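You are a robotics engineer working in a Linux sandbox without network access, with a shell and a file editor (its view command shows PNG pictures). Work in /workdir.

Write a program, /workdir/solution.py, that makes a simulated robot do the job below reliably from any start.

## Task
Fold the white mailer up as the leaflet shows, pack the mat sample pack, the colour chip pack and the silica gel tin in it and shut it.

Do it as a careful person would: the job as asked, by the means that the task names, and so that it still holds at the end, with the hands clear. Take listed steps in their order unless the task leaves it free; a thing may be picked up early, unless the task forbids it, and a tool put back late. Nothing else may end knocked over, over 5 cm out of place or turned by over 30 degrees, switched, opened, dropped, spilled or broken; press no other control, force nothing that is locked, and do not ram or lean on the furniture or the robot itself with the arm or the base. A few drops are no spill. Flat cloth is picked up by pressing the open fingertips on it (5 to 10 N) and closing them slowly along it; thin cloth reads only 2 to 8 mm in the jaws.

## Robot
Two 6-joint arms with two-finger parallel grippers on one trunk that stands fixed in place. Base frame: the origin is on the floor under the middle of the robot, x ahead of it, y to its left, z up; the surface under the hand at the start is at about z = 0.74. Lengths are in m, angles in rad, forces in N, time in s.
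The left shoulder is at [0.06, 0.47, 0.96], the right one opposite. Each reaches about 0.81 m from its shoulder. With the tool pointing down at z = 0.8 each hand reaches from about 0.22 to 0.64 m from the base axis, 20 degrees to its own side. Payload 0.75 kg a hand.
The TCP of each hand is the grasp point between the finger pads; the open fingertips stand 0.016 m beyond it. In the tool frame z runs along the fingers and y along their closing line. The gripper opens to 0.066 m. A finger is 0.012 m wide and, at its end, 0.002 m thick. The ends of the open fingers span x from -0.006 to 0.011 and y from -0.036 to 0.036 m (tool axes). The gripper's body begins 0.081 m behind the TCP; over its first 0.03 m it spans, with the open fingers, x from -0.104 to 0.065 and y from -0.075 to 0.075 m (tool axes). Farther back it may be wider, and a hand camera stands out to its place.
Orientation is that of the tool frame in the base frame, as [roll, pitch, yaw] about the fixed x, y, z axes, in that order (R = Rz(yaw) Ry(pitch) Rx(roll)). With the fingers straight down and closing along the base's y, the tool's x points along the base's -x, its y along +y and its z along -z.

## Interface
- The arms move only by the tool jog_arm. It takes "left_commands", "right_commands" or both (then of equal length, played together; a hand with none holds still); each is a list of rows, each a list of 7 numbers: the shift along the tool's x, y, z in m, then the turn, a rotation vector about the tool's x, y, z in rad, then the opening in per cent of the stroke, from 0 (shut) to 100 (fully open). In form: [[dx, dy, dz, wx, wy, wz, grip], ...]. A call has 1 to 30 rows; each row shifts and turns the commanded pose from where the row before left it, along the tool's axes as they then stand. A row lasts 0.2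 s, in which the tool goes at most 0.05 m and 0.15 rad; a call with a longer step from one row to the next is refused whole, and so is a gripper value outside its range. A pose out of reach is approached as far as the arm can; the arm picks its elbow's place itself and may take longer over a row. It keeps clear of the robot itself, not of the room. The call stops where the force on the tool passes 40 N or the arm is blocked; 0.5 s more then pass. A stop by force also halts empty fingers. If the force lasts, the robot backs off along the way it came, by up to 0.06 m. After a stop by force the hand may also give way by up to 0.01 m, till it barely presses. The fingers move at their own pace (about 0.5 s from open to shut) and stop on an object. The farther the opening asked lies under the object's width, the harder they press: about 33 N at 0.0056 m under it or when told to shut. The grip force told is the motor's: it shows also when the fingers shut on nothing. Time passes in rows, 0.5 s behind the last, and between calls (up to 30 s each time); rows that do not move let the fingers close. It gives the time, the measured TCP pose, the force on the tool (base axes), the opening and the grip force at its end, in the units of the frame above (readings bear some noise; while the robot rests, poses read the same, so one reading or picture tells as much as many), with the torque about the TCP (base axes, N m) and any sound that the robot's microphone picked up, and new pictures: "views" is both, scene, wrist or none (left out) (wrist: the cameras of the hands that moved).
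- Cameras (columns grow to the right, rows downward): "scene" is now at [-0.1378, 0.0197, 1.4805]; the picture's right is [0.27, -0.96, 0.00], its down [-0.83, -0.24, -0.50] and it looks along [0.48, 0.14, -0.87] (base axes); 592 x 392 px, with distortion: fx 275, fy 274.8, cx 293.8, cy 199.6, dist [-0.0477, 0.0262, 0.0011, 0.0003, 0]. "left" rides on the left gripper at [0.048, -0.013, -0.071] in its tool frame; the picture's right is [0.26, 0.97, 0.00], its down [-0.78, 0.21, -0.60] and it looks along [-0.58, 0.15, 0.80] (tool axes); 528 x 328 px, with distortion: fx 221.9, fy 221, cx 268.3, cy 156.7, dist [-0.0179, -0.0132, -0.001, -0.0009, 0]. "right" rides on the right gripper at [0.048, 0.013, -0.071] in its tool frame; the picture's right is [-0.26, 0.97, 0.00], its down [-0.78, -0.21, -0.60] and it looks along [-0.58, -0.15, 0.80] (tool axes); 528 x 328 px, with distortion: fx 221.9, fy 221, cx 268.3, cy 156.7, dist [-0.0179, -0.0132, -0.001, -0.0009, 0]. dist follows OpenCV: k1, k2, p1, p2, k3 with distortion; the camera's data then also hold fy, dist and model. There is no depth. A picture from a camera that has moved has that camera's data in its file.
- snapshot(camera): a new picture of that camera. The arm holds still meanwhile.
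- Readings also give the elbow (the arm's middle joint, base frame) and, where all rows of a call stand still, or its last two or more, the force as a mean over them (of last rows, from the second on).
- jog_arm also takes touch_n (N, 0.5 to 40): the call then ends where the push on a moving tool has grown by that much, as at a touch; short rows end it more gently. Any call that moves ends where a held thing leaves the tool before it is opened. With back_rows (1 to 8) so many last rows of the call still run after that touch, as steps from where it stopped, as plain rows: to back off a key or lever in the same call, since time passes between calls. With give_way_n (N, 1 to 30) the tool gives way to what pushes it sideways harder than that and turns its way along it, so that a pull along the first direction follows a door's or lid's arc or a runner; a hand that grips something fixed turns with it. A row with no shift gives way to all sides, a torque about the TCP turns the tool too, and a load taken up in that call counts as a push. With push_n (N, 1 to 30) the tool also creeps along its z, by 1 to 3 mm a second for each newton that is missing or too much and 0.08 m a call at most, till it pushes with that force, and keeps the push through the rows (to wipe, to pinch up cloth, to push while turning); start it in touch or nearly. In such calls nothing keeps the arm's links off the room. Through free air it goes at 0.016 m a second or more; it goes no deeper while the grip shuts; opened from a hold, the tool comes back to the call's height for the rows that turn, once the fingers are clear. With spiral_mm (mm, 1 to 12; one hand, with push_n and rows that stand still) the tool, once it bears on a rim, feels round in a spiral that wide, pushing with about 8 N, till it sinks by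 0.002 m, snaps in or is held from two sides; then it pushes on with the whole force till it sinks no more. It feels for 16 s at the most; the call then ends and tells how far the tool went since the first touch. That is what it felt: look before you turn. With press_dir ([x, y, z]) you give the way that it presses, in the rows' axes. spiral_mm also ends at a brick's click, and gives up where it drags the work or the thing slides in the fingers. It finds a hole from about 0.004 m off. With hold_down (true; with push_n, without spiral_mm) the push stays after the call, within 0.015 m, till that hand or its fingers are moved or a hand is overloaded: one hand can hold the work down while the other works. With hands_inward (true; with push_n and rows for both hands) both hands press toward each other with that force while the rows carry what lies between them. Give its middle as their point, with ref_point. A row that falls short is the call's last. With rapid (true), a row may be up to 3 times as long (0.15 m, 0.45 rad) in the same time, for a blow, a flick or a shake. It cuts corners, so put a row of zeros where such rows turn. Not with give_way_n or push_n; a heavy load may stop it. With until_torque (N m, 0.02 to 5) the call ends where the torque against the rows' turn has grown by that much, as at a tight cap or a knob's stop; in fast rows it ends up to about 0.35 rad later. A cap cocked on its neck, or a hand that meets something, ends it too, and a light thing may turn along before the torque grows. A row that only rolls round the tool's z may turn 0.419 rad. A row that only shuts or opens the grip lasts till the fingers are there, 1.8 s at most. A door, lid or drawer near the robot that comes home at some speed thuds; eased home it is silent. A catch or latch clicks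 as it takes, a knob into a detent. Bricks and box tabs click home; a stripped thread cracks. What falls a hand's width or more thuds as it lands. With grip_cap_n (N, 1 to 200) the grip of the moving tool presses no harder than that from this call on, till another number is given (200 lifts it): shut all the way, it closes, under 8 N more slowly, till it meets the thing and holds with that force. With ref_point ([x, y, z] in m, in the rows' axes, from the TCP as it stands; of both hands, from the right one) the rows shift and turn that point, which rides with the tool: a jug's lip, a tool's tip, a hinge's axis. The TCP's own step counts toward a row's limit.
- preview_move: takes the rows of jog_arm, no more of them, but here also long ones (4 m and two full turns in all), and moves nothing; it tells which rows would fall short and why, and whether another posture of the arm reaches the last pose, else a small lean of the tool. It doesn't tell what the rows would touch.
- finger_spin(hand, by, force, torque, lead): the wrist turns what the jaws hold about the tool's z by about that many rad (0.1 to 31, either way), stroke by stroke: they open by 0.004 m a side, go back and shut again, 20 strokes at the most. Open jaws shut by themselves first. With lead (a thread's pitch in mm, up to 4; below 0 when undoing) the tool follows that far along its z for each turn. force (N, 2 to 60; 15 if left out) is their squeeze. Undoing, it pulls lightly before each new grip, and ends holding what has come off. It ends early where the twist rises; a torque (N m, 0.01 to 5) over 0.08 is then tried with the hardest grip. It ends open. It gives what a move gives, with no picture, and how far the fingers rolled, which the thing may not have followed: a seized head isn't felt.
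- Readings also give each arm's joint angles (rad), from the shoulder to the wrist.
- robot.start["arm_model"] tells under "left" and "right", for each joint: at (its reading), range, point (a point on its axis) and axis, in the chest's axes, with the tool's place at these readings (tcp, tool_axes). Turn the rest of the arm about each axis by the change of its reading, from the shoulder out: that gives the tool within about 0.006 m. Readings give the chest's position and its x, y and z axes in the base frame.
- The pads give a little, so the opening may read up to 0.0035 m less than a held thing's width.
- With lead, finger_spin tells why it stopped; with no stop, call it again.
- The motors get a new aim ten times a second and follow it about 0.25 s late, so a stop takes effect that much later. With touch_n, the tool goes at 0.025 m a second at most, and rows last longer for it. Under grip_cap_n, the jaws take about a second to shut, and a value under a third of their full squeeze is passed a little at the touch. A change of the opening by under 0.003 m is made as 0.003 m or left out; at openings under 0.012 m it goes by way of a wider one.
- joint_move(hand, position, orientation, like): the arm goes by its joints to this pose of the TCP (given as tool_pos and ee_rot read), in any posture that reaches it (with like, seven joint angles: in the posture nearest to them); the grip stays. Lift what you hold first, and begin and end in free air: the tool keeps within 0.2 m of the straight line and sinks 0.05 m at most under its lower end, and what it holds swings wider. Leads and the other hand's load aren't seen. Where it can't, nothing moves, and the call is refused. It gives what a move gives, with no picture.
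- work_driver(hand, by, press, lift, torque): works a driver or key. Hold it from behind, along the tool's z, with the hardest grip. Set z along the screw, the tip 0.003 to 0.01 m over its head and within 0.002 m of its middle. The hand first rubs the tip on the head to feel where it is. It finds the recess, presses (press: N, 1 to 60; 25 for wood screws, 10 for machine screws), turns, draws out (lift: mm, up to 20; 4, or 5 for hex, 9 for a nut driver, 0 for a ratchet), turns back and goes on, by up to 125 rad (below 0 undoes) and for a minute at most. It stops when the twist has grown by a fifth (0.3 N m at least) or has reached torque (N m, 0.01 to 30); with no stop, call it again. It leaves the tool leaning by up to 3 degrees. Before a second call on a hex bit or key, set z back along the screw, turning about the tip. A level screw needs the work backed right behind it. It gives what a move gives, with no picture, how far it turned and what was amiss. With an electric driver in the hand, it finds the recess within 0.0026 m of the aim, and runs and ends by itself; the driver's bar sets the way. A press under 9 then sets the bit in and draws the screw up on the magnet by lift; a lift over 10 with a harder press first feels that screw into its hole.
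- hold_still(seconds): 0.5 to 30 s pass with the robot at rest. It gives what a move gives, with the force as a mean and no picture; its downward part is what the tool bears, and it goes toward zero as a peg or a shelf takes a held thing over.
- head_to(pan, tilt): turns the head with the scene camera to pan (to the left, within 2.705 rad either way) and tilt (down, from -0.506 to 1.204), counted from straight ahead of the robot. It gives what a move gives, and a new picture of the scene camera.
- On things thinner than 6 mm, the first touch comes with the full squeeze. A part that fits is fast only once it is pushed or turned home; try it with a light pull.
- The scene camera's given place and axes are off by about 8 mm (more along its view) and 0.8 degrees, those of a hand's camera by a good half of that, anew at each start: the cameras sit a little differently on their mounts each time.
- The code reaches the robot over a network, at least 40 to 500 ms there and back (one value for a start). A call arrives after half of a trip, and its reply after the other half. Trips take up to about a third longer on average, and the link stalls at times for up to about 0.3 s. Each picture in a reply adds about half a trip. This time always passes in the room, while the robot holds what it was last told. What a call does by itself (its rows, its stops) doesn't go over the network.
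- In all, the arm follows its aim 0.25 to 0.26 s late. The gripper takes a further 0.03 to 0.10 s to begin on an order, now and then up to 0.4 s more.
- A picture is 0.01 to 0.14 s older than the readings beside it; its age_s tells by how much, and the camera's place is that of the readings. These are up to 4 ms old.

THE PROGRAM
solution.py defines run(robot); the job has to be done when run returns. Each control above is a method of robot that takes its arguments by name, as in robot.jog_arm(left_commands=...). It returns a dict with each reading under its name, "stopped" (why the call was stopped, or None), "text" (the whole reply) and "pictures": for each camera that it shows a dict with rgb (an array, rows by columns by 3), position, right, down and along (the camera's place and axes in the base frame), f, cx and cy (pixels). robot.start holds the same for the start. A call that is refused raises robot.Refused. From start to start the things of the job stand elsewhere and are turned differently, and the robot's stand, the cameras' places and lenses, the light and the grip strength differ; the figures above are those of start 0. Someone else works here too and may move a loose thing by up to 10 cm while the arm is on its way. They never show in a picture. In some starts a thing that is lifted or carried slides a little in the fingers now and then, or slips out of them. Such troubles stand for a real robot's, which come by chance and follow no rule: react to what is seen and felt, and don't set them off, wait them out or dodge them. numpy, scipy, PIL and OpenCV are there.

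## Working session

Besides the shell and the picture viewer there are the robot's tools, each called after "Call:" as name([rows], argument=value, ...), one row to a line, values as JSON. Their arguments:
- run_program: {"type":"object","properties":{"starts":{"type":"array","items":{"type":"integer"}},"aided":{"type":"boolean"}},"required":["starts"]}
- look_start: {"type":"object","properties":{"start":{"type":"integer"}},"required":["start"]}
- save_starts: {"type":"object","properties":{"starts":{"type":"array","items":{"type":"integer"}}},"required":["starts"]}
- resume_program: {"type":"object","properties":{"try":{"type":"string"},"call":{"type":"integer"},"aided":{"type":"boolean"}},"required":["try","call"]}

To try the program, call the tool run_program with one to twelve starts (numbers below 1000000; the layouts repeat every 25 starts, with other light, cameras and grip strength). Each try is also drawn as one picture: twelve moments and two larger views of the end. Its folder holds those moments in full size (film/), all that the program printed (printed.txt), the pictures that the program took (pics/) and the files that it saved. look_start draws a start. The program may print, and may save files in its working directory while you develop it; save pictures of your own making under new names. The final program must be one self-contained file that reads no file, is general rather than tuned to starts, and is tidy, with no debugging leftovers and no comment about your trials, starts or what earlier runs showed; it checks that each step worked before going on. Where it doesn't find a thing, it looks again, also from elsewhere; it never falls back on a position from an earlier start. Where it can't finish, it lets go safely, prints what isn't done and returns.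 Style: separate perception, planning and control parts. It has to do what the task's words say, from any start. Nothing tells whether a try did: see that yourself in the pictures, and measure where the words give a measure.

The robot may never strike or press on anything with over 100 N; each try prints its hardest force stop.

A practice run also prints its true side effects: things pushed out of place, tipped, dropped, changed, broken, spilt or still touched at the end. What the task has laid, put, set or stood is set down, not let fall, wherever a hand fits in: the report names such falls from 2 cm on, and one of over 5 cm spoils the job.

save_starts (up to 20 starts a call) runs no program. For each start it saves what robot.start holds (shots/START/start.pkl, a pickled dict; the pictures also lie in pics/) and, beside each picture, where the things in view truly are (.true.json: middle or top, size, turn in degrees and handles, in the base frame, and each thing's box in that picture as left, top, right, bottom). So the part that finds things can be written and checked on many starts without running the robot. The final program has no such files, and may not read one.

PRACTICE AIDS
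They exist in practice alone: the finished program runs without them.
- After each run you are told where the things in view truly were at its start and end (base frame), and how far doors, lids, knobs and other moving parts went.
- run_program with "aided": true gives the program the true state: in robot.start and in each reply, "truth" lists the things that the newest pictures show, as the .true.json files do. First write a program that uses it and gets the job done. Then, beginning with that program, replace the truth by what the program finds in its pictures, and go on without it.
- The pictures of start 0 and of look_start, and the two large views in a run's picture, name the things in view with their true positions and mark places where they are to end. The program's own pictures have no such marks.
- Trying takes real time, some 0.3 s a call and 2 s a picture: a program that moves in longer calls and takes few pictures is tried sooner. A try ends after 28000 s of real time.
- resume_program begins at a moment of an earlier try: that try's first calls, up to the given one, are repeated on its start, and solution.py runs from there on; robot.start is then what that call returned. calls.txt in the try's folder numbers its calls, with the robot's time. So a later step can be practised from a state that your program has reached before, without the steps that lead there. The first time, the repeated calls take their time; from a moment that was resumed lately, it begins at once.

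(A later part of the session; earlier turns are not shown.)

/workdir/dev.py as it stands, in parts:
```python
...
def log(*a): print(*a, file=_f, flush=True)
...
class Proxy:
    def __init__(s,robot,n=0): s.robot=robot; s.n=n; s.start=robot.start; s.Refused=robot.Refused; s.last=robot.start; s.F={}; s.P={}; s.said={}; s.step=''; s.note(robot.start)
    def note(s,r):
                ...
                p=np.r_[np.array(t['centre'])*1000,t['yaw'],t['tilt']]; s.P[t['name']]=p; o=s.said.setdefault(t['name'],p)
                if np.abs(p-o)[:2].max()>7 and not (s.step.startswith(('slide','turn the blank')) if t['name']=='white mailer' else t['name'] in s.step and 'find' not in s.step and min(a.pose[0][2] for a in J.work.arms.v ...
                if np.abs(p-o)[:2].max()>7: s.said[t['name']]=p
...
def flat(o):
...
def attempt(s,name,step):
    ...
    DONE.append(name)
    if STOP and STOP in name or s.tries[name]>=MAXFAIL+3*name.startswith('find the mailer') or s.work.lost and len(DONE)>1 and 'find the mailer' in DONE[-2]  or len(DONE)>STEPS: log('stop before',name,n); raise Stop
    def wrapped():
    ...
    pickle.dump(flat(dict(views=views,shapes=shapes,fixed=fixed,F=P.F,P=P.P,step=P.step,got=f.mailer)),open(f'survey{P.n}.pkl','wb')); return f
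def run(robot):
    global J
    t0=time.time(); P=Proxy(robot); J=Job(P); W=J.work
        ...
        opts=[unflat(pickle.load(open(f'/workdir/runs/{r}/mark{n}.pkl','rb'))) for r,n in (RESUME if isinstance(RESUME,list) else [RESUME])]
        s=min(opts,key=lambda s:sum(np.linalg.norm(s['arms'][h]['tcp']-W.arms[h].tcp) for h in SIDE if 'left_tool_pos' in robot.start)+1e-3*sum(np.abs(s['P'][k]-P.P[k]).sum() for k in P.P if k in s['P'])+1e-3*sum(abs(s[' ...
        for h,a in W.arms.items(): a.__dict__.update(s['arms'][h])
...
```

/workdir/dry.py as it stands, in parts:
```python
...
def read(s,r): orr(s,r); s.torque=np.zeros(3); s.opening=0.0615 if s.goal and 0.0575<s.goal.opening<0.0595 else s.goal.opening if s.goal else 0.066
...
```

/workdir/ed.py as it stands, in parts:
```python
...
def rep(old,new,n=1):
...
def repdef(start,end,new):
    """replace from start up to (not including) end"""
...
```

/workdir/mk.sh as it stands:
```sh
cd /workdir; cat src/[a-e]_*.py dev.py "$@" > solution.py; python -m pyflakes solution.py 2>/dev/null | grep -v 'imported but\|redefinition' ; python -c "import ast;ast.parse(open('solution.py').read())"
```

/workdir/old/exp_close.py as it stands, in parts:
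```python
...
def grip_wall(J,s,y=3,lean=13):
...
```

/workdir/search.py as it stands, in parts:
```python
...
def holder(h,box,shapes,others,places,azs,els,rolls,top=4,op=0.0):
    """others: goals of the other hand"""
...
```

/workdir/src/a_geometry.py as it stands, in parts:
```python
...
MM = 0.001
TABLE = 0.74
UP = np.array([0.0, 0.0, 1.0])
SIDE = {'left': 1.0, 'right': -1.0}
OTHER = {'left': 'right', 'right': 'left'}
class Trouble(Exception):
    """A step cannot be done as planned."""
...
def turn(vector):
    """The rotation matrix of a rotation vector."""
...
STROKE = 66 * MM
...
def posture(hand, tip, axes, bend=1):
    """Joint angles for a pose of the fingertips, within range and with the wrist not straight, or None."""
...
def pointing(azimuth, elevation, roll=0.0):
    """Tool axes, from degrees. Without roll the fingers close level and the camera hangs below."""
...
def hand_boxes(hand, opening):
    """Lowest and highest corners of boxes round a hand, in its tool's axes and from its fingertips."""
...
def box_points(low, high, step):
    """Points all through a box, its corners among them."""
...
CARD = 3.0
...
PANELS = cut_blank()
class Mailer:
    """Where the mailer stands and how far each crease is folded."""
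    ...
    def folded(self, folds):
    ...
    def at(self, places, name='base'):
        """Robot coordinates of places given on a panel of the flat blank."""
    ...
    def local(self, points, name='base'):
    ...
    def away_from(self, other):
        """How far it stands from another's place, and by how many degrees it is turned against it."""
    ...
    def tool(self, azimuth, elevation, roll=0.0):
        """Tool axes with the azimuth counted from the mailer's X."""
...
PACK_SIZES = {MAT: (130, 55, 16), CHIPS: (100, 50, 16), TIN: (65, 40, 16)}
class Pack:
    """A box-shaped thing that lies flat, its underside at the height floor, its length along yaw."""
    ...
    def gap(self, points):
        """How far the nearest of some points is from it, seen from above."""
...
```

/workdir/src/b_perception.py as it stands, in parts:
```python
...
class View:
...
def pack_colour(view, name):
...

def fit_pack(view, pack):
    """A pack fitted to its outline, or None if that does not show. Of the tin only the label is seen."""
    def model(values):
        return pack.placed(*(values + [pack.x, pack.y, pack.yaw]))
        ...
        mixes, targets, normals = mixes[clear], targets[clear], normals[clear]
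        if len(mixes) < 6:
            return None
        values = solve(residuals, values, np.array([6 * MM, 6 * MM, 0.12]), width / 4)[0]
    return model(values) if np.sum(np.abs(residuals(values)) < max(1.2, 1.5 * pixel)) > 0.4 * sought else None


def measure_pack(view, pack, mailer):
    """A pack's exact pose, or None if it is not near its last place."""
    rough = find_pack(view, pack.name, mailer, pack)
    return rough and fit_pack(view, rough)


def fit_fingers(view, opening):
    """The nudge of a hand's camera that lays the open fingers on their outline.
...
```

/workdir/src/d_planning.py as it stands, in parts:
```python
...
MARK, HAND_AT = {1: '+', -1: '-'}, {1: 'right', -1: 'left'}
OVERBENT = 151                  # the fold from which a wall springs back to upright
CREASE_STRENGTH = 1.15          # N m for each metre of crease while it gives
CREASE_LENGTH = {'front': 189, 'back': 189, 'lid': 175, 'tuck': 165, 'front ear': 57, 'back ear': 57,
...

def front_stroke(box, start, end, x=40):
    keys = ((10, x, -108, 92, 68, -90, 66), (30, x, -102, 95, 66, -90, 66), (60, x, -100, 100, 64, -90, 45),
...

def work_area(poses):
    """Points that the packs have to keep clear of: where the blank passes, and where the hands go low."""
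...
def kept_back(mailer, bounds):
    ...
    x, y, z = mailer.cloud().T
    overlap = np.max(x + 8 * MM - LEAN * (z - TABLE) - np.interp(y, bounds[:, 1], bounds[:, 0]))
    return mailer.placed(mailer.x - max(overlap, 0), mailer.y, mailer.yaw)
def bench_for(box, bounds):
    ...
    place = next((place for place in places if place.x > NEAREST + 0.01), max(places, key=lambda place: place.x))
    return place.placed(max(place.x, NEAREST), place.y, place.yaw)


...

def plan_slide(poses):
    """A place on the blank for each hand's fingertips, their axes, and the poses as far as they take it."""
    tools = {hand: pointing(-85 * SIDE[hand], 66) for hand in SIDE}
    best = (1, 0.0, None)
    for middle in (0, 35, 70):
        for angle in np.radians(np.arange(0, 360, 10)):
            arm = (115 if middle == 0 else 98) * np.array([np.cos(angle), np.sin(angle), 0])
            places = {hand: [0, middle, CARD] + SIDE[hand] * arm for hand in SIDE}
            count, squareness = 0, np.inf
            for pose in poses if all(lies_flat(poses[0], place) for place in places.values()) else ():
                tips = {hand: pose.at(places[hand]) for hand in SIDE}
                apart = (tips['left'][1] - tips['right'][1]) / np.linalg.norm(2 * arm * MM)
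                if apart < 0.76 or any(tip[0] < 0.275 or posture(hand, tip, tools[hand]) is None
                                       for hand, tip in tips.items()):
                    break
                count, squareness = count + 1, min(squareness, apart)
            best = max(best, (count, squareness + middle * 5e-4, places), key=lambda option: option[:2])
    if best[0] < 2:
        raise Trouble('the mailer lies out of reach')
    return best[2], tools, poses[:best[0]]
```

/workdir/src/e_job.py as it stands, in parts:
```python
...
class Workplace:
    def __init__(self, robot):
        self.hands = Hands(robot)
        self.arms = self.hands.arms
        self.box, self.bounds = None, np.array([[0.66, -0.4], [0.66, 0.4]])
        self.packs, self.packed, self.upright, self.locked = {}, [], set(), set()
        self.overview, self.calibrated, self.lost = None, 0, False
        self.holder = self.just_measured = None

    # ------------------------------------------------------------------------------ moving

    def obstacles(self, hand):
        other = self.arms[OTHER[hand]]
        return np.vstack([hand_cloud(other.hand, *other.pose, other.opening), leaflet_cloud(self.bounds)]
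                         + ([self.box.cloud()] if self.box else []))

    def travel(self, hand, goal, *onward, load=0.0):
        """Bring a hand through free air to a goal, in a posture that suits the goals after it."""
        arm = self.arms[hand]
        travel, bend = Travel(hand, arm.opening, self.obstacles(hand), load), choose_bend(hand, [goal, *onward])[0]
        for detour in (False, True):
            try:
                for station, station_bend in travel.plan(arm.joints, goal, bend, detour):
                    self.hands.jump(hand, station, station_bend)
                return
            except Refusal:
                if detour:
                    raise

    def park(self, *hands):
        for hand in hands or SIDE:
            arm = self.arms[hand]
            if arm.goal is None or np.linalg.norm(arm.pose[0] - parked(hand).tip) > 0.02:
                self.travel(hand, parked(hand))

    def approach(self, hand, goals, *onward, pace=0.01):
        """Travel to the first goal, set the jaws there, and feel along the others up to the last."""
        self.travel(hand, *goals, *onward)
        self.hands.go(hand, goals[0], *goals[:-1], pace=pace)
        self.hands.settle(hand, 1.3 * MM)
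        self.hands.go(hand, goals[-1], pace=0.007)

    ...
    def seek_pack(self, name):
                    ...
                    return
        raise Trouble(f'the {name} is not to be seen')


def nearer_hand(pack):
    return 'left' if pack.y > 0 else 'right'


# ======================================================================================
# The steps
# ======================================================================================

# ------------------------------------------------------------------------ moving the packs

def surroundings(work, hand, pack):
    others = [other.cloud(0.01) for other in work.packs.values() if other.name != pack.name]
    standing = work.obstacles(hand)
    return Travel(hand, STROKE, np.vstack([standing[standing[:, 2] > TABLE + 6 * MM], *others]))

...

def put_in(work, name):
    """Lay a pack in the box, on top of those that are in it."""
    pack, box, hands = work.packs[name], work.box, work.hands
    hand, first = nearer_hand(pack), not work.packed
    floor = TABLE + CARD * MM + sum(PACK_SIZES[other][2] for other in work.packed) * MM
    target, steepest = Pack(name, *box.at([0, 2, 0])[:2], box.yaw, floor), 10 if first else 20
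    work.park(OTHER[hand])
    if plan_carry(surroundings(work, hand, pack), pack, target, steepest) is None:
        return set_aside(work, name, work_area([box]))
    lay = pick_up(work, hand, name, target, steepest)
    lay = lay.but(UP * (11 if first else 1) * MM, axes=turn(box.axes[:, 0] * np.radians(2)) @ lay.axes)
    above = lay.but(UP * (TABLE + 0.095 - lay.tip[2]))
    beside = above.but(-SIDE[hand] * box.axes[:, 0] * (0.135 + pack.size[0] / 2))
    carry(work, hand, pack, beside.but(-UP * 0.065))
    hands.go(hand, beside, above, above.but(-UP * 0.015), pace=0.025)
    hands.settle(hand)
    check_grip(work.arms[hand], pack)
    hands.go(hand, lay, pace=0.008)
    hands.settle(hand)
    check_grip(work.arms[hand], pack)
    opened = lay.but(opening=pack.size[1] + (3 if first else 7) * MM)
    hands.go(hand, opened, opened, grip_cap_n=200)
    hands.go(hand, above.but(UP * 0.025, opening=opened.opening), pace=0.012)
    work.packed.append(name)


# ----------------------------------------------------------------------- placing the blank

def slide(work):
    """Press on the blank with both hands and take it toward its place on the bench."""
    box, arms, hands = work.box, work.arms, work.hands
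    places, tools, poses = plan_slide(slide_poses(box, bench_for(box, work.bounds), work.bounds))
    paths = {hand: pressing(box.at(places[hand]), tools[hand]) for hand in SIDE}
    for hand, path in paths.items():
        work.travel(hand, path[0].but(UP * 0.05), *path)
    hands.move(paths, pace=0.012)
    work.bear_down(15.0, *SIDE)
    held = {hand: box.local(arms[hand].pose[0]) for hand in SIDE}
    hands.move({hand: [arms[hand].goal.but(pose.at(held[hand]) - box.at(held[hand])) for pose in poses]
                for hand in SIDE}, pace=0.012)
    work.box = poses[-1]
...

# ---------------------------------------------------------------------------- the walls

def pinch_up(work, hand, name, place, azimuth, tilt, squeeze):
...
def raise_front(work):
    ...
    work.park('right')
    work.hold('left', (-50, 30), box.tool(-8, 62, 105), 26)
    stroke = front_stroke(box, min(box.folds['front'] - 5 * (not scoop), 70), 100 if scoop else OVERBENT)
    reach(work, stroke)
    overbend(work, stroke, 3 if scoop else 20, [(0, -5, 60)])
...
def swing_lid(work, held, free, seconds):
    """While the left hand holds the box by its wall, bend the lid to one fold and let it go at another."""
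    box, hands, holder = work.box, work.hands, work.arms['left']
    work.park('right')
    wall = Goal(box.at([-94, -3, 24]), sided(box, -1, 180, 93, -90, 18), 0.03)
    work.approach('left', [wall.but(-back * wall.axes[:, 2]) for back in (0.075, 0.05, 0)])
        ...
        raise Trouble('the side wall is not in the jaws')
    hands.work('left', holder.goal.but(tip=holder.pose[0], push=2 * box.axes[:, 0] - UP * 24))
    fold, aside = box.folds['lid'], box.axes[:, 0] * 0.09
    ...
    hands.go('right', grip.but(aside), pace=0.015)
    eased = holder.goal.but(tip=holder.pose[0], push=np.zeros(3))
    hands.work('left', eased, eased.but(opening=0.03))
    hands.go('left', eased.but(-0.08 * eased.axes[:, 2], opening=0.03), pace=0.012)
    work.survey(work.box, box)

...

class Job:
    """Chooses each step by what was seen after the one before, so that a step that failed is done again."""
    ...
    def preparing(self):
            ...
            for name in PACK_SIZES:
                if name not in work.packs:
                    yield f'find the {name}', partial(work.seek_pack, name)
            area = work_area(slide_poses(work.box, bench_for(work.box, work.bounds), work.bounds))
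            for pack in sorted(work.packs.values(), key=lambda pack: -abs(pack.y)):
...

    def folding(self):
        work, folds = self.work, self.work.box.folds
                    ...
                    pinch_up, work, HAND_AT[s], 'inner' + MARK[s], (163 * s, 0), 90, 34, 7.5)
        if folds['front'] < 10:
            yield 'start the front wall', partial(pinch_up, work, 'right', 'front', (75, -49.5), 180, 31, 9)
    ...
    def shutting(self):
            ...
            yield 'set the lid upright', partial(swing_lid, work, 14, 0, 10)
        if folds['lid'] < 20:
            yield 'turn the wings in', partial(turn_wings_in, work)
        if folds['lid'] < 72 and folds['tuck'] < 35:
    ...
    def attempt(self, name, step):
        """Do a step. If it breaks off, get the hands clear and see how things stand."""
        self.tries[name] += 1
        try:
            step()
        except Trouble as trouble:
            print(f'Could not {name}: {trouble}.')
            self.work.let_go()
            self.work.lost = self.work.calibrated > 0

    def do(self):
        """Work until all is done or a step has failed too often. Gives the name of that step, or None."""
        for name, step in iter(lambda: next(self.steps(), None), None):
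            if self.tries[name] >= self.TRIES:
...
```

```bash
cd /workdir; cat > t.py <<'P'
from lib import *
def gaps(box,stroke,place,axes,hand='left',op=0.):
    g=pressing(box.at([*place,CARD]),axes,op)[-1]
    cloud=g.tip+np.vstack([box_points(*b,0.006) for b in hand_boxes(hand,op)])@g.axes.T
    out=[Travel(stroke.hand,s.opening,cloud).clearance(s.tip,s.axes,0) for s in stroke.way_in()[:1]+stroke.goals]
    return np.round(np.array(out)*1000).astype(int), round(choose_bend(hand,[g.but(UP*.06),g])[1],2), round(1000*Travel(hand,op,np.vstack([box.at(p.points,n) for n,p in PANELS.items() if n in('back','lid','wing-','back ear-','inner-','wing+')])).clearance(g.tip,g.axes,0))
for dx,dy,da in ((0,0,0),(.012,.003,6),(-.005,0,-5)):
    box=Mailer(.415+dx,dy,np.radians(-90+da),{'back':44,'lid':7,'front':47,'inner-':16})
    print(dx,da)
    s=front_stroke(box,42,OVERBENT)
    for pl,t in (((-50,30),(-8,62,105)),((-60,28),(-8,55,105)),((-55,25),(-8,52,105))):
        print('  over',pl,t,*gaps(box,s,pl,box.tool(*t)))
    s=front_stroke(box,42,OVERBENT,55)
    print('  over55',*gaps(box,s,(-50,30),box.tool(-8,62,105)))
    for x in (24,):
      s=front_stroke(box,15,95,x)
      for pl,t in (((-50,30),(-8,62,105)),((0,25),(-8,55,105)),((-15,25),(-8,55,105)),((0,25),(0,50,90)),((-15,25),(0,55,0))):
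        print('  scoop',x,pl,t,*gaps(box,s,pl,box.tool(*t)),choose_bend('right',s.way_in()+s.goals))
    for f in (36,44):
        s=back_stroke(box.folded({'back':f}),f-4,148); print('  back',f,choose_bend('right',s.way_in()+s.goals), [round(choose_bend('right',[g])[1],2) for g in s.goals])
P
python t.py
```

```text
0 0
  over (-50, 30) (-8, 62, 105) [50 23 24 27 30 33 34 34 34 36 35 33 32 31 31 30 25 21] 0.05 7
  over (-60, 28) (-8, 55, 105) [50 23 24 27 30 33 34 34 34 39 44 50 53 47 42 37 32 28] 0.08 8
  over (-55, 25) (-8, 52, 105) [50 23 24 27 30 33 34 34 34 39 44 50 52 46 41 36 31 26] 0.16 6
  over55 [50 23 25 27 30 33 34 34 34 39 44 47 46 44 39 34 29 25] 0.05 7
  scoop 24 (-50, 30) (-8, 62, 105) [39  7  9 14 18 23 24 27 30 28 26 25 24 22] 0.05 7 (1, np.float64(0.4252633604088232))
  scoop 24 (0, 25) (-8, 55, 105) [26  7  9 14 15 15 14 12 10  7  3  0 -3 -6] 0.04 6 (1, np.float64(0.4252633604088232))
  scoop 24 (-15, 25) (-8, 55, 105) [31  7  9 14 17 17 16 15 13 10  7  5  4  2] 0.04 7 (1, np.float64(0.4252633604088232))
  scoop 24 (0, 25) (0, 50, 90) [39  5  5  5  7 10 13 16 18 20 18 14 11  8] 0.04 8 (1, np.float64(0.4252633604088232))
  scoop 24 (-15, 25) (0, 55, 0) [39  7  9 14 18 23 23 23 22 22 22 21 18 14] 0.3 12 (1, np.float64(0.4252633604088232))
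  back 36 (1, np.float64(0.1913243163532935)) [np.float64(0.19), np.float64(0.2), np.float64(0.23), np.float64(0.25), np.float64(0.29), np.float64(0.33), np.float64(0.36), np.float64(0.4), np.float64(0.44), np.float64(0.48), np.float64(0.51), np.float64(0.54), np.float64(0.56), np.float64(0.57), np.float64(0.58), np.float64(0.58), np.float64(0.57), np.float64(0.56)]
  back 44 (1, np.float64(0.20862257760756275)) [np.float64(0.21), np.float64(0.23), np.float64(0.26), np.float64(0.3), np.float64(0.33), np.float64(0.37), np.float64(0.41), np.float64(0.45), np.float64(0.48), np.float64(0.51), np.float64(0.54), np.float64(0.56), np.float64(0.57), np.float64(0.58), np.float64(0.58), np.float64(0.57), np.float64(0.56)]
0.012 6
  over (-50, 30) (-8, 62, 105) [64 26 28 30 34 37 41 39 38 36 35 33 32 31 31 30 25 21] 0.05 7
  over (-60, 28) (-8, 55, 105) [64 26 28 30 34 37 41 46 50 55 57 56 53 47 42 37 32 28] 0.05 8
  over (-55, 25) (-8, 52, 105) [64 26 28 30 34 37 41 46 50 55 58 56 52 46 41 36 31 26] 0.11 6
  over55 [65 28 30 32 35 39 43 47 51 50 48 47 46 44 39 34 29 25] 0.05 7
  scoop 24 (-50, 30) (-8, 62, 105) [46 19 20 22 23 24 26 29 30 28 26 25 24 22] 0.05 7 (1, np.float64(0.4408400141634692))
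  scoop 24 (0, 25) (-8, 55, 105) [26 17 18 16 15 15 14 12 10  7  3  0 -3 -6] 0.04 6 (1, np.float64(0.4408400141634692))
  scoop 24 (-15, 25) (-8, 55, 105) [31 19 20 19 17 17 16 15 13 10  7  5  4  2] 0.04 7 (1, np.float64(0.4408400141634692))
  scoop 24 (0, 25) (0, 50, 90) [42  5  5  5  7 10 13 16 18 20 18 14 11  8] 0.04 8 (1, np.float64(0.4408400141634692))
  scoop 24 (-15, 25) (0, 55, 0) [43 19 20 22 23 24 23 23 22 22 22 21 18 14] 0.32 12 (1, np.float64(0.4408400141634692))
  back 36 (1, np.float64(0.015247231470222555)) [np.float64(0.02), np.float64(0.03), np.float64(0.05), np.float64(0.08), np.float64(0.13), np.float64(0.17), np.float64(0.21), np.float64(0.26), np.float64(0.31), np.float64(0.36), np.float64(0.39), np.float64(0.43), np.float64(0.46), np.float64(0.48), np.float64(0.5), np.float64(0.5), np.float64(0.5), np.float64(0.49)]
  back 44 (1, np.float64(0.030312332718362756)) [np.float64(0.03), np.float64(0.06), np.float64(0.09), np.float64(0.13), np.float64(0.17), np.float64(0.21), np.float64(0.27), np.float64(0.32), np.float64(0.36), np.float64(0.4), np.float64(0.43), np.float64(0.46), np.float64(0.48), np.float64(0.5), np.float64(0.5), np.float64(0.5), np.float64(0.49)]
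-0.005 -5
  over (-50, 30) (-8, 62, 105) [44 17 19 21 24 27 31 34 34 34 35 33 32 31 31 30 25 21] 0.04 7
  over (-60, 28) (-8, 55, 105) [44 17 19 21 24 27 31 34 34 34 37 43 48 47 42 37 32 28] 0.12 8
  over (-55, 25) (-8, 52, 105) [44 17 19 21 24 27 31 34 34 34 37 43 48 46 41 36 31 26] 0.19 6
  over55 [43 16 17 20 23 26 30 34 34 34 36 41 46 44 39 34 29 25] 0.04 7
  scoop 24 (-50, 30) (-8, 62, 105) [33  5  9 14 18 18 20 22 25 28 26 25 24 22] 0.04 7 (1, np.float64(0.3965614278324192))
  scoop 24 (0, 25) (-8, 55, 105) [26  5  9 14 15 15 14 12 10  7  3  0 -3 -6] 0.03 6 (1, np.float64(0.3965614278324192))
  scoop 24 (-15, 25) (-8, 55, 105) [31  5  9 14 17 17 16 15 13 10  7  5  4  2] 0.04 7 (1, np.float64(0.3965614278324192))
  scoop 24 (0, 25) (0, 50, 90) [33  5  5  5  7 10 13 16 18 20 18 14 11  8] 0.04 8 (1, np.float64(0.3965614278324192))
  scoop 24 (-15, 25) (0, 55, 0) [33  5  9 14 18 18 20 22 22 22 22 21 18 14] 0.28 12 (1, np.float64(0.3965614278324192))
  back 36 (1, np.float64(0.28284660429728203)) [np.float64(0.28), np.float64(0.3), np.float64(0.32), np.float64(0.35), np.float64(0.38), np.float64(0.42), np.float64(0.45), np.float64(0.49), np.float64(0.52), np.float64(0.55), np.float64(0.58), np.float64(0.6), np.float64(0.62), np.float64(0.63), np.float64(0.63), np.float64(0.63), np.float64(0.61), np.float64(0.59)]
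  back 44 (1, np.float64(0.3018657906605472)) [np.float64(0.3), np.float64(0.32), np.float64(0.35), np.float64(0.39), np.float64(0.42), np.float64(0.45), np.float64(0.49), np.float64(0.52), np.float64(0.55), np.float64(0.58), np.float64(0.6), np.float64(0.62), np.float64(0.63), np.float64(0.63), np.float64(0.62), np.float64(0.61), np.float64(0.59)]
```

```bash
cd /workdir; cat ed.py; cat > t.py <<'P'
from ed import *
# ---- planning
rep('''    overlap = np.max(x + 8 * MM - LEAN''','''    overlap = np.max(x + 15 * MM - LEAN''')
rep('''    return place.placed(max(place.x, NEAREST), place.y, place.yaw)
''','''    return place.placed(max(place.x, NEAREST - 0.02 * (box.folds['front'] > STARTED)), place.y, place.yaw)
''')
rep('''OVERBENT = 151                  # the fold from which a wall springs back to upright
''','''STARTED = 10                    # the fold from which a fingertip gets under a flap
OVERBENT = 151                  # the fold from which a wall springs back to upright
''')
repdef('def plan_slide(poses):',None,'''def plan_slide(poses):
    """A place on the blank for each hand's fingertips, their axes, and the poses as far as they take it."""
    def takes(hand, pose, place, axes):
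        tip, standing = pose.at(place), pose.cloud()
        around = Travel(hand, 0.0, standing[standing[:, 2] > TABLE + 0.022])
        return tip[0] > 0.275 and posture(hand, tip, axes) is not None and around.clearance(tip, axes, 0) > 4 * MM

    best = (1, 0.0, None, None)
    for middle, radius, elevation in ((70, 98, 66), (35, 98, 66), (0, 115, 66), (0, 140, 56), (0, 75, 62)):
        tools = {hand: pointing(-85 * SIDE[hand], elevation) for hand in SIDE}
        for angle in np.radians(np.arange(0, 360, 10)):
            arm = radius * np.array([np.cos(angle), np.sin(angle), 0])
            places = {hand: [0, middle, CARD] + SIDE[hand] * arm for hand in SIDE}
            count, squareness = 0, np.inf
            for pose in poses if all(lies_flat(poses[0], place) for place in places.values()) else ():
                apart = (pose.axes @ arm)[1] / radius
                if apart < (0.76 if radius > 90 else 0.97) or not all(
                        takes(hand, pose, places[hand], tools[hand]) for hand in SIDE):
                    break
                count, squareness = count + 1, min(squareness, apart)
            merit = squareness + middle * 5e-4 - 0.1 * (elevation < 66)
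            best = max(best, (count, merit, places, tools), key=lambda option: option[:2])
    if best[0] < 2:
        raise Trouble('the mailer lies out of reach')
    return best[2], best[3], poses[:best[0]]


def on_wall(box, s, height, opening=0.0):
    """A grip from above on a side wall that is locked."""
    return Goal(box.at([94 * s, -3, height]), sided(box, s, 180, 93, -90, 18), opening)
''')
rep('''def work_area(poses):''','''def over_box(box, hand):
    """A goal from which a hand's camera sees all of the box's floor."""
    s = -SIDE[hand]
    return Goal(box.at([-5 * s, 0, 130]), sided(box, s, 180, 80, 0), STROKE)


def work_area(poses):''')
# ---- workplace
rep('''        travel, bend = Travel(hand, arm.opening, self.obstacles(hand), load), choose_bend(hand, [goal, *onward])[0]
''','''        travel, (bend, room) = Travel(hand, arm.opening, self.obstacles(hand), load), choose_bend(hand, [goal, *onward])
        if room < 0:
            raise Trouble(f'the {hand} hand does not reach all the way')
''')
rep("self.packs, self.packed, self.upright, self.locked = {}, [], set(), set()","self.packs, self.packed, self.upright, self.locked = {}, {}, set(), set()")
rep("self.holder = self.just_measured = None","self.holder = self.just_measured = self.loaded = None")
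rep('''    work.hold('left', (-50, 30), box.tool(-8, 62, 105), 26)
    stroke = front_stroke(box, min(box.folds['front'] - 5 * (not scoop), 70), 100 if scoop else OVERBENT)
''','''    work.hold('left', (-22, 22) if scoop else (-55, 24), box.tool(0, 55, 0), 26 if scoop else 21)
    stroke = (front_stroke(box, box.folds['front'], 95, 28) if scoop
              else front_stroke(box, min(box.folds['front'] - 5, 70), OVERBENT, 45))
''')
rep('''def front_stroke(box, start, end, x=40):''','''def front_stroke(box, start, end, x):''')
P
python t.py; cat > t1.py <<'P'
from lib import *
def gaps(box,stroke,place,axes,hand='left',op=0.):
    g=pressing(box.at([*place,CARD]),axes,op)[-1]
    cloud=g.tip+np.vstack([box_points(*b,0.006) for b in hand_boxes(hand,op)])@g.axes.T
    out=[Travel(stroke.hand,s.opening,cloud).clearance(s.tip,s.axes,0) for s in stroke.way_in()[:1]+stroke.goals]
    return np.round(np.array(out)*1000).astype(int), round(choose_bend(hand,[g.but(UP*.06),g])[1],2), [round(1000*Travel(hand,op,box.folded({'front':stroke.folds[-1]}).at(PANELS[n].points,n)).clearance(g.tip,g.axes,0)) for n in('back','lid','wing-','back ear-','inner-','front','front ear-')]
box=Mailer(.415,0,np.radians(-90),{'back':44,'lid':7,'front':47,'inner-':16,'inner+':16})
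print(*gaps(box,front_stroke(box,42,OVERBENT,45),(-55,24),box.tool(0,55,0)))
print(*gaps(box,front_stroke(box,15,95,28),(-22,22),box.tool(0,55,0)))
bounds=np.array([[.72,-.4],[.72,.4]])
import time
for f in ({},{'front':15,'inner-':16,'inner+':16},{'back':44,'lid':7,'front':15,'inner-':16,'inner+':16},{'back':44,'lid':7,'front':88,'inner-':16,'inner+':16},{'back':75,'lid':12,'front':88,'inner-':16,'inner+':16},{'back':88,'lid':15,'front':88,'inner-':16,'inner+':16},{'back':85,'lid':15,'front':85,'inner-':16,'inner+':16,'front ear+':84,'front ear-':84,'back ear+':84,'back ear-':84},{'back':85,'lid':15,'front':85,'inner-':16,'inner+':19,'outer+':50,'front ear+':84,'front ear-':84,'back ear+':84,'back ear-':84}):
  for p in ((.43,.01,-82),(.37,-.025,-90)):
    b=Mailer(p[0],p[1],np.radians(p[2]),f); t=time.time()
    try: pl,tl,po=plan_slide(slide_poses(b,bench_for(b,bounds),bounds)); print(len(f),pl,len(po),round(np.degrees(np.arcsin(-tl['left'][2,2]))),round(time.time()-t,1))
    except Trouble as e: print(f,e)
P
python t1.py
```

```text
import glob
def rep(old,new,n=1):
    hits=[f for f in glob.glob('/workdir/src/*.py')+['/workdir/dev.py'] if old in open(f).read()]
    assert len(hits)==1,(hits,old[:80])
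    s=open(hits[0]).read(); assert s.count(old)==n,(s.count(old),old[:80])
    open(hits[0],'w').write(s.replace(old,new))
def repdef(start,end,new):
    """replace from start up to (not including) end"""
    hits=[f for f in glob.glob('/workdir/src/*.py') if start in open(f).read()]
    assert len(hits)==1,(hits,start)
    s=open(hits[0]).read(); assert s.count(start)==1; i=s.index(start); j=s.index(end,i+len(start))
    open(hits[0],'w').write(s[:i]+new+s[j:])
[50 23 25 27 30 33 34 34 34 34 31 28 26 24 23 21 19 18] 0.37 [13, 26, 14, 14, 41, -3, -2]
[39  7  9 14 18 23 24 27 30 27 24 21 17 14] 0.32 [13, 15, 15, 26, 59, 7, 9]
0 {'left': array([-98.,  70.,   3.]), 'right': array([98., 70.,  3.])} 13 66 0.5
0 {'left': array([-98.,  70.,   3.]), 'right': array([98., 70.,  3.])} 13 66 0.4
3 {'left': array([-98.,  70.,   3.]), 'right': array([98., 70.,  3.])} 13 66 0.4
3 {'left': array([-98.,  70.,   3.]), 'right': array([98., 70.,  3.])} 13 66 0.4
5 {'left': array([-98.,  35.,   3.]), 'right': array([98., 35.,  3.])} 13 66 0.2
5 {'left': array([-98.,  35.,   3.]), 'right': array([98., 35.,  3.])} 13 66 0.2
5 {'left': array([-98.,  35.,   3.]), 'right': array([98., 35.,  3.])} 13 66 0.2
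5 {'left': array([-98.,  35.,   3.]), 'right': array([98., 35.,  3.])} 13 66 0.2
5 {'left': array([-98.,  35.,   3.]), 'right': array([98., 35.,  3.])} 13 66 0.2
5 {'left': array([-98.,  35.,   3.]), 'right': array([98., 35.,  3.])} 13 66 0.2
5 {'left': array([-98.,  35.,   3.]), 'right': array([98., 35.,  3.])} 13 66 0.2
5 {'left': array([-98.,  35.,   3.]), 'right': array([98., 35.,  3.])} 13 66 0.3
9 {'left': array([-98.,  35.,   3.]), 'right': array([98., 35.,  3.])} 13 66 0.2
9 {'left': array([-98.,  35.,   3.]), 'right': array([98., 35.,  3.])} 13 66 0.2
{'back': 85, 'lid': 15, 'front': 85, 'inner-': 16, 'inner+': 19, 'outer+': 50, 'front ear+': 84, 'front ear-': 84, 'back ear+': 84, 'back ear-': 84} the mailer lies out of reach
{'back': 85, 'lid': 15, 'front': 85, 'inner-': 16, 'inner+': 19, 'outer+': 50, 'front ear+': 84, 'front ear-': 84, 'back ear+': 84, 'back ear-': 84} the mailer lies out of reachTraceback (most recent call last):
  File "/workdir/t.py", line 11, in <module>
    repdef('def plan_slide(poses):',None,'''def plan_slide(poses):
    ~~~~~~^^^^^^^^^^^^^^^^^^^^^^^^^^^^^^^^^^^^^^^^^^^^^^^^^^^^^^^^
        """A place on the blank for each hand's fingertips, their axes, and the poses as far as they take it."""
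        ^^^^^^^^^^^^^^^^^^^^^^^^^^^^^^^^^^^^^^^^^^^^^^^^^^^^^^^^^^^^^^^^^^^^^^^^^^^^^^^^^^^^^^^^^^^^^^^^^^^^^^^^
    ...<27 lines>...
        return Goal(box.at([94 * s, -3, height]), sided(box, s, 180, 93, -90, 18), opening)
        ^^^^^^^^^^^^^^^^^^^^^^^^^^^^^^^^^^^^^^^^^^^^^^^^^^^^^^^^^^^^^^^^^^^^^^^^^^^^^^^^^^^
    ''')
    ^^^^
  File "/workdir/ed.py", line 11, in repdef
    s=open(hits[0]).read(); assert s.count(start)==1; i=s.index(start); j=s.index(end,i+len(start))
                                                                          ~~~~~~~^^^^^^^^^^^^^^^^^^
TypeError: index() argument 1 must be str, not None
```

```bash
cd /workdir; sed -i 's/j=s.index(end,i+len(start))/j=len(s) if end is None else s.index(end,i+len(start))/' ed.py; python - <<'P'
s=open('t.py').read(); i=s.index("rep('''    overlap"); j=s.index("repdef('def plan_slide")
open('t.py','w').write((s[:i]+s[j:]).replace('(-55, 24)','(-55, 31)'))
P
python t.py; python t1.py | tail -16
```

```text
0 {'left': array([-98.,  70.,   3.]), 'right': array([98., 70.,  3.])} 13 66 2.3
0 {'left': array([-98.,  70.,   3.]), 'right': array([98., 70.,  3.])} 13 66 2.3
3 {'left': array([-98.,  70.,   3.]), 'right': array([98., 70.,  3.])} 13 66 1.7
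3 {'left': array([-98.,  70.,   3.]), 'right': array([98., 70.,  3.])} 13 66 1.6
5 {'left': array([-98.,  35.,   3.]), 'right': array([98., 35.,  3.])} 13 66 0.8
5 {'left': array([-98.,  35.,   3.]), 'right': array([98., 35.,  3.])} 13 66 0.9
5 {'left': array([-98.,  35.,   3.]), 'right': array([98., 35.,  3.])} 13 66 0.5
5 {'left': array([-98.,  35.,   3.]), 'right': array([98., 35.,  3.])} 13 66 0.4
5 {'left': array([-140.,    0.,    3.]), 'right': array([140.,  -0.,   3.])} 13 56 0.2
5 {'left': array([-140.,    0.,    3.]), 'right': array([140.,  -0.,   3.])} 13 56 0.3
5 {'left': array([-140.,    0.,    3.]), 'right': array([140.,  -0.,   3.])} 13 56 0.4
5 {'left': array([-140.,    0.,    3.]), 'right': array([140.,  -0.,   3.])} 13 56 0.2
9 {'left': array([-140.,    0.,    3.]), 'right': array([140.,  -0.,   3.])} 13 56 0.2
9 {'left': array([-140.,    0.,    3.]), 'right': array([140.,  -0.,   3.])} 13 56 0.3
{'back': 85, 'lid': 15, 'front': 85, 'inner-': 16, 'inner+': 19, 'outer+': 50, 'front ear+': 84, 'front ear-': 84, 'back ear+': 84, 'back ear-': 84} the mailer lies out of reach
{'back': 85, 'lid': 15, 'front': 85, 'inner-': 16, 'inner+': 19, 'outer+': 50, 'front ear+': 84, 'front ear-': 84, 'back ear+': 84, 'back ear-': 84} the mailer lies out of reach
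```

```bash
cd /workdir; cat > t.py <<'P'
from ed import *
rep("((70, 98, 66), (35, 98, 66), (0, 115, 66), (0, 140, 56), (0, 75, 62))","((70, 98, 66), (35, 98, 66), (0, 115, 66), (0, 140, 56))")
rep('''                if apart < (0.76 if radius > 90 else 0.97) or not all(
                        takes(hand, pose, places[hand], tools[hand]) for hand in SIDE):
''','''                if apart < 0.76 or not all(takes(hand, pose, places[hand], tools[hand]) for hand in SIDE):
''')
# ---- perception: a pack in the box
rep('''def fit_pack(view, pack):
    """A pack fitted to its outline, or None if that does not show. Of the tin only the label is seen."""
''','''def fit_outline(view, pack):
    """A pack fitted to its outline, and the share of the outline that shows. Of the tin only the label is seen."""
''')
rep('''        if len(mixes) < 6:
            return None
        values = solve(residuals, values, np.array([6 * MM, 6 * MM, 0.12]), width / 4)[0]
    return model(values) if np.sum(np.abs(residuals(values)) < max(1.2, 1.5 * pixel)) > 0.4 * sought else None
''','''        if len(mixes) < 6:
            return pack, 0.0
        values = solve(residuals, values, np.array([6 * MM, 6 * MM, 0.12]), width / 4)[0]
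    return model(values), np.sum(np.abs(residuals(values)) < max(1.2, 1.5 * pixel)) / sought


def fit_pack(view, pack):
    """A pack's exact pose, or None if it is not close to the given one."""
    pack, share = fit_outline(view, pack)
    return pack if share > 0.4 else None
''')
rep('''def fit_fingers(view, opening):''','''def find_in_box(view, mailer, name, floor):
    """A pack that lies flat in the box at that height, or None."""
    for x, y, swing in product((0, -12, 12, -24, 24, -36, 36), (2, -10, 14), (0, -0.25, 0.25)):
        start = Pack(name, *mailer.at([x, y, 0])[:2], mailer.yaw + swing, floor)
        pack, share = fit_outline(view, start)
        top = view.project(pack.cloud(4 * MM) * [1, 1, 0] + UP * (floor + pack.size[2]))
        if share > 0.5 and np.mean(view.sample(pack_colour(view, name), top) > 1) > 0.25:
            return pack
    return None


def fit_fingers(view, opening):''')
rep('''        raise Trouble(f'the {name} is not to be seen')

''','''        raise Trouble(f'the {name} is not to be seen')

    @property
    def stack_top(self):
        """The height at which the next pack will lie in the box."""
        return TABLE + (CARD + sum(PACK_SIZES[name][2] for name in self.packed)) * MM

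    def look_into_box(self, hand, name):
        """Whether a pack lies flat in the box, on top of those before it."""
        self.travel(hand, over_box(self.box, hand))
        self.hands.go(hand, over_box(self.box, hand), grip_cap_n=200)
        pack = find_in_box(self.hands.look(hand), self.box, name, self.stack_top)
        if pack:
            self.packed[name], self.loaded = pack, None
        return pack is not None

''')
repdef('def put_in(work, name):','# ----------------------------------------------------------------------- placing','''def put_in(work, name):
    """Lay a pack in the box, on top of those that are in it."""
    pack, box, hands = work.packs[name], work.box, work.hands
    hand, first = nearer_hand(pack), not work.packed
    along = [np.clip(box.local(under.origin)[0], -20, 20) for under in work.packed.values()]
    target = Pack(name, *box.at([along[-1] if along else 0, 2, 0])[:2], box.yaw, work.stack_top)
    work.park(OTHER[hand])
    steepest, area = 10 if first else 20, work_area([box])
    if pack.gap(area) < 0.008 and not plan_carry(surroundings(work, hand, pack), pack, target, steepest):
        return set_aside(work, name, area)
    lay = pick_up(work, hand, name, target, steepest)
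    lay = lay.but(UP * (11 if first else 1) * MM, axes=turn(box.axes[:, 0] * np.radians(2)) @ lay.axes)
    above = lay.but(UP * (TABLE + 0.095 - lay.tip[2]))
    beside = above.but(box.axes[:, 0] * (-SIDE[hand] * (0.135 + pack.size[0] / 2) - box.local(lay.tip)[0] * MM))
    carry(work, hand, pack, beside.but(-UP * 0.065))
    work.loaded = hand
    hands.go(hand, beside, above, above.but(-UP * 0.015), pace=0.025)
    hands.settle(hand, 2 * MM)
    check_grip(work.arms[hand], pack)
    hands.go(hand, lay, pace=0.008)
    hands.settle(hand, 2 * MM)
    opened = lay.but(opening=pack.size[1] + (3 if first else 7) * MM)
    hands.go(hand, opened, opened, grip_cap_n=200)
    hands.go(hand, above.but(UP * 0.025, opening=opened.opening), pace=0.012)
    if not work.look_into_box(hand, name):
        raise Trouble(f'the {name} does not lie flat in the box')


def tamp(work, hand):
    """Sweep over a side wall and down behind it, so that a pack which has caught on the wall lies down."""
    box, s = work.box, -SIDE[hand]
    height, axes = (work.stack_top - TABLE) / MM + 19, sided(box, s, 180, 90, 0)
    outside, inside, down = (Goal(box.at([x * s, 0, z]), axes, 0.0) for x, z in ((175, 71), (64, 71), (60, height)))
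    work.travel(hand, outside.but(UP * 0.06), outside, inside, down)
    work.hands.go(hand, outside.but(UP * 0.06), outside, pace=0.012)
    work.hands.settle(hand)
    work.hands.go(hand, inside, pace=0.008)
    with suppress(Trouble):
        work.hands.go(hand, down, pace=0.005, touch_n=10)
    work.hands.go(hand, inside.but(UP * 0.05), pace=0.012)


def recover(work, name):
    """Find a pack that was lost at the box. If it leans on a wall, inside or out, get it to lie flat."""
    hand, box = work.loaded, work.box
    aside = box.placed(*box.at([45 * SIDE[hand], 0, 0])[:2], box.yaw)
    for remedy in (None, partial(shift_by_wall, work, aside, SIDE[hand]), partial(tamp, work, hand)):
        if remedy:
            remedy()
        work.park(OTHER[hand])
        if work.look_into_box(hand, name):
            return
        with suppress(Trouble):
            work.seek_pack(name)
            work.loaded = None
            return
    raise Trouble(f'the {name} is not to be seen')


''')
rep('''# ---------------------------------------------------------------------------- the walls
''','''def grip_wall(work, s, height):
    hand, wall = HAND_AT[s], on_wall(work.box, s, height, 0.03)
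    work.park(OTHER[hand])
    work.approach(hand, [wall.but((height - above) * MM * wall.axes[:, 2]) for above in (100, 75, height)])
    work.hands.work(hand, wall.but(opening=0.0), grip_cap_n=200)
    if not 5 * MM < work.arms[hand].opening < 14 * MM:
        raise Trouble('the side wall is not in the jaws')


def leave_wall(work, s):
    hand, arm = HAND_AT[s], work.arms[HAND_AT[s]]
    eased = arm.goal.but(tip=arm.pose[0], push=np.zeros(3))
    work.hands.work(hand, eased, eased.but(opening=0.03))
    work.hands.go(hand, eased.but(-0.08 * eased.axes[:, 2], opening=0.03), pace=0.012)


def shift_by_wall(work, target, *sides):
    """Grip one of these locked side walls and slide the box to a target."""
    poses = slide_poses(work.box, target, work.bounds)
    ways = {s: [on_wall(pose, s, 44) for pose in poses] for s in sides}
    s = max(sides, key=lambda s: choose_bend(HAND_AT[s], ways[s])[1])
    grip_wall(work, s, 44)
    work.hands.go(HAND_AT[s], *ways[s], pace=0.01)
    work.hands.settle(HAND_AT[s], 2 * MM)
    work.box = target
    leave_wall(work, s)
    work.survey()


# ---------------------------------------------------------------------------- the walls
''')
repdef('''    box, hands, holder = work.box, work.hands, work.arms['left']
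''','''    hands.work('left', holder.goal''','''    box, hands, holder = work.box, work.hands, work.arms['left']
    grip_wall(work, -1, 24)
''')
rep('''    eased = holder.goal.but(tip=holder.pose[0], push=np.zeros(3))
    hands.work('left', eased, eased.but(opening=0.03))
    hands.go('left', eased.but(-0.08 * eased.axes[:, 2], opening=0.03), pace=0.012)
''','''    leave_wall(work, -1)
''')
rep('''def slide(work):
    """Press on the blank with both hands and take it toward its place on the bench."""
''','''def slide(work, target):
    """Press on the blank with both hands and take it toward a target."""
''')
rep("plan_slide(slide_poses(box, bench_for(box, work.bounds), work.bounds))","plan_slide(slide_poses(box, target, work.bounds))")
repdef('''    def __init__(self, robot):
        self.work, self.tries = Workplace(robot), Counter()''','    def folding(self):','''    def __init__(self, robot):
        self.work, self.tries = Workplace(robot), Counter()
        self.failed = False

    def steps(self):
        """What is still to do, in order: a name for each step, and what does it."""
        work = self.work
        if work.lost:
            yield 'find the mailer again', work.survey
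        if not work.calibrated:
            yield 'calibrate the arms', partial(work.calibrate, 3)
        for name in PACK_SIZES:
            if name not in work.packs and name not in work.packed:
                yield f'find the {name}', partial(recover, work, name) if work.loaded else partial(work.seek_pack, name)
        yield from self.arranging()
        if work.calibrated < 2:
            yield 'calibrate the arms at the bench', partial(work.calibrate, 5)
        yield from self.folding()
        yield from self.packing()
        yield from self.shutting()

    def leeway(self):
        """How far the mailer may stand from its place, and by how many degrees it may be turned."""
        work, folds = self.work, self.work.box.folds
        if folds['outer+'] + folds['outer-'] > 15 and not work.locked:
            return np.inf, np.inf
        if self.tries[PLACING] == 0 and self.failed:
            return 0.007, 3
        if work.packs and folds['lid'] < -28:
            return 0.06, 12
        return (0.011, 4) if self.tries[PLACING] < 2 and work.calibrated > 1 and folds['front'] < 30 else (0.02, 7)

    def arranging(self):
        work, bench = self.work, bench_for(self.work.box, self.work.bounds)
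        astray = np.any(np.greater(work.box.away_from(bench), self.leeway()))
        if astray or work.box.folds['front'] < 30:
            area = work_area(slide_poses(work.box, bench, work.bounds))
            for pack in sorted(work.packs.values(), key=lambda pack: -abs(pack.y)):
                if pack.gap(area) < 0.008:
                    yield f'set the {pack.name} aside', partial(set_aside, work, pack.name, area)
        if astray:
            yield PLACING, partial(shift_by_wall, work, bench, *work.locked) if work.locked else partial(slide, work, bench)

''')
rep('''class Job:''','''PLACING = 'slide the mailer to its place'


class Job:''')
rep('''                if name not in work.packs:
                    yield f'find the {name} again', partial(work.seek_pack, name)
''','')
rep("if folds['front'] < 10:","if folds['front'] < STARTED:")
rep('''        if folds['lid'] < 20:
''','''        if folds['lid'] < 20 or (folds['lid'] < 60 and min(folds['wing+'], folds['wing-']) < 70):
''')
rep('''        self.tries[name] += 1
        try:
            step()
        except Trouble as trouble:
            print(f'Could not {name}: {trouble}.')
            self.work.let_go()
            self.work.lost = self.work.calibrated > 0
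''','''        self.tries[name] += 1
        if not name.startswith(('find', 'set', PLACING)):
            self.failed, self.tries[PLACING] = False, 0
        try:
            step()
        except Trouble as trouble:
            print(f'Could not {name}: {trouble}.')
            self.work.let_go()
            self.work.lost = self.work.calibrated > 0
            self.failed = not isinstance(trouble, Slip)
''')
rep("s.step.startswith(('slide','turn the blank'))","s.step.startswith(('slide','find'))")
rep("MAXFAIL+3*name.startswith('find the mailer')","MAXFAIL+3*name.startswith(('find the mailer','slide','start'))")
rep("W.__dict__.update(s['work']); W.hands.calibration","W.__dict__.update(s['work']); W.packed=W.packed if isinstance(W.packed,dict) else {k:Pack(k,W.box.x,W.box.y,W.box.yaw) for k in W.packed}; W.hands.calibration")
rep('''def run(robot):
    global J''','''_fib=find_in_box
def find_in_box(view,box,name,floor):
    p=_fib(view,box,name,floor); P=J.work.hands.robot; t=P.P.get(name)
    pickle.dump(flat(dict(view=view,box=box,name=name,floor=floor,P=P.P)),open(f'inbox{P.n}.pkl','wb'))
    log('   inbox',P.n,name[:5],p and (box.local(p.origin).astype(int),int(np.degrees(p.yaw-box.yaw))),'true',t is not None and (box.local(t[:3]*MM).astype(int),int((t[3]-np.degrees(box.yaw)+90)%180-90),t[4])); return p
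def run(robot):
    global J''')
P
python t.py; cat > exp.py <<'P'
RESUME=[('084_start5',607)]; STOP='upright'
P
sh mk.sh exp.py
```

```text
(no output)
```

Call:
resume_program(try="084_start5", call=607, aided=true)

```text
start 5: the program ran to its end; ended at 1596 s after 141 calls; force stops 0; side effects: none; picture: runs/090_start5/film.png
truly, at the start (base frame, m): white mailer middle [0.268, 0.029, 0.741], turned -99.0 degrees; mat sample pack middle [0.519, -0.276, 0.748], turned 151.0 degrees; white mailer inside top [0.272, 0.029, 0.743], turned -99.0 degrees; colour chip pack middle [0.528, 0.235, 0.748], turned 35.0 degrees; silica gel tin middle [0.358, 0.313, 0.748], turned -143.0 degrees; white mailer right back ear middle [0.33, -0.1, 0.741], turned to 0.0 degrees (shut 90.0, open 0.0); white mailer back wall middle [0.35, 0.016, 0.741], turned to -0.0 degrees (shut 90.0, open 0.0); white mailer right lid wing middle [0.413, -0.104, 0.741], turned to 0.0 degrees (shut 90.0, open 0.0); white mailer lid middle [0.43, 0.004, 0.741], turned to -0.0 degrees (shut 90.0, open 0.0); white mailer right outer wall middle [0.248, -0.098, 0.741], turned to -0.0 degrees (shut 90.0, open 0.0); white mailer left back ear middle [0.367, 0.133, 0.741], turned to 0.0 degrees (shut 90.0, open 0.0); white mailer left inner wall middle [0.298, 0.223, 0.741], turned to 0.0 degrees (shut 90.0, open 0.0); white mailer left wall top middle [0.293, 0.19, 0.741], turned to 0.0 degrees (shut 90.0, open 0.0); white mailer right wall top middle [0.242, -0.132, 0.741], turned to 0.0 degrees (shut 90.0, open 0.0); white mailer left outer wall middle [0.288, 0.157, 0.741], turned to -0.0 degrees (shut 90.0, open 0.0); white mailer left lid wing middle [0.447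, 0.112, 0.741], turned to 0.0 degrees (shut 90.0, open 0.0)
truly, at the end (base frame, m): white mailer middle [0.419, 0.048, 0.741], turned -88.0 degrees; mat sample pack middle [0.424, 0.041, 0.751], turned 94.0 degrees; white mailer inside top [0.423, 0.048, 0.743], turned -88.0 degrees; colour chip pack middle [0.335, 0.371, 0.748], turned -178.0 degrees; silica gel tin middle [0.491, 0.372, 0.748], turned 2.0 degrees; white mailer left wall top middle [0.415, 0.143, 0.803], turned to 81.6 degrees (shut 90.0, open 0.0); white mailer right wall top middle [0.423, -0.048, 0.803], turned to 81.1 degrees (shut 90.0, open 0.0); white mailer left front ear middle [0.385, 0.141, 0.771], turned to 89.5 degrees (shut 90.0, open 0.0); white mailer right front ear middle [0.393, -0.049, 0.771], turned to 89.5 degrees (shut 90.0, open 0.0); white mailer front wall middle [0.366, 0.045, 0.772], turned to 89.1 degrees (shut 90.0, open 0.0); white mailer left inner wall middle [0.415, 0.139, 0.774], turned to 97.7 degrees (shut 90.0, open 0.0); white mailer right inner wall middle [0.423, -0.044, 0.774], turned to 98.1 degrees (shut 90.0, open 0.0); white mailer left outer wall middle [0.415, 0.146, 0.772], turned to 89.6 degrees (shut 90.0, open 0.0); white mailer right outer wall middle [0.423, -0.051, 0.772], turned to 89.6 degrees (shut 90.0, open 0.0); white mailer right lid wing middle [0.504, -0.058, 0.846], turned to 6.0 degrees (shut 90.0, open 0.0); white mailer left lid wing middle [0.497, 0.16, 0.844], turned to 0.1 degrees (shut 90.0, open 0.0)
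truly, parts that move: white mailer right back ear turns from 90 (shut) to 0 (open) degrees: 0 at the start, 0 to 89.8 on the way, 89.5 at the end; white mailer back wall turns from 90 (shut) to 0 (open) degrees: -0 at the start, -0 to 89.2 on the way, 89.1 at the end; white mailer right lid wing turns from 90 (shut) to 0 (open) degrees: 0 at the start, 0 to 6.1 on the way, 6 at the end; white mailer lid turns from 90 (shut) to 0 (open) degrees: -0 at the start, -61.5 to 0.8 on the way, -34.1 at the end; white mailer right outer wall turns from 90 (shut) to 0 (open) degrees: -0 at the start, -0 to 90.3 on the way, 89.6 at the end; white mailer left back ear turns from 90 (shut) to 0 (open) degrees: 0 at the start, 0 to 89.9 on the way, 89.5 at the end; white mailer left inner wall turns from 90 (shut) to 0 (open) degrees: 0 at the start, 0 to 108.3 on the way, 97.7 at the end; white mailer left wall top turns from 90 (shut) to 0 (open) degrees: 0 at the start, 0 to 98.2 on the way, 81.6 at the end
Could not pack the mat sample pack: the mat sample pack does not lie flat in the box.
Could not find the mat sample pack: the right hand does not reach all the way.
Could not find the mat sample pack: the right hand does not reach all the way.
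Could not find the mat sample pack: the right hand does not reach all the way.
```

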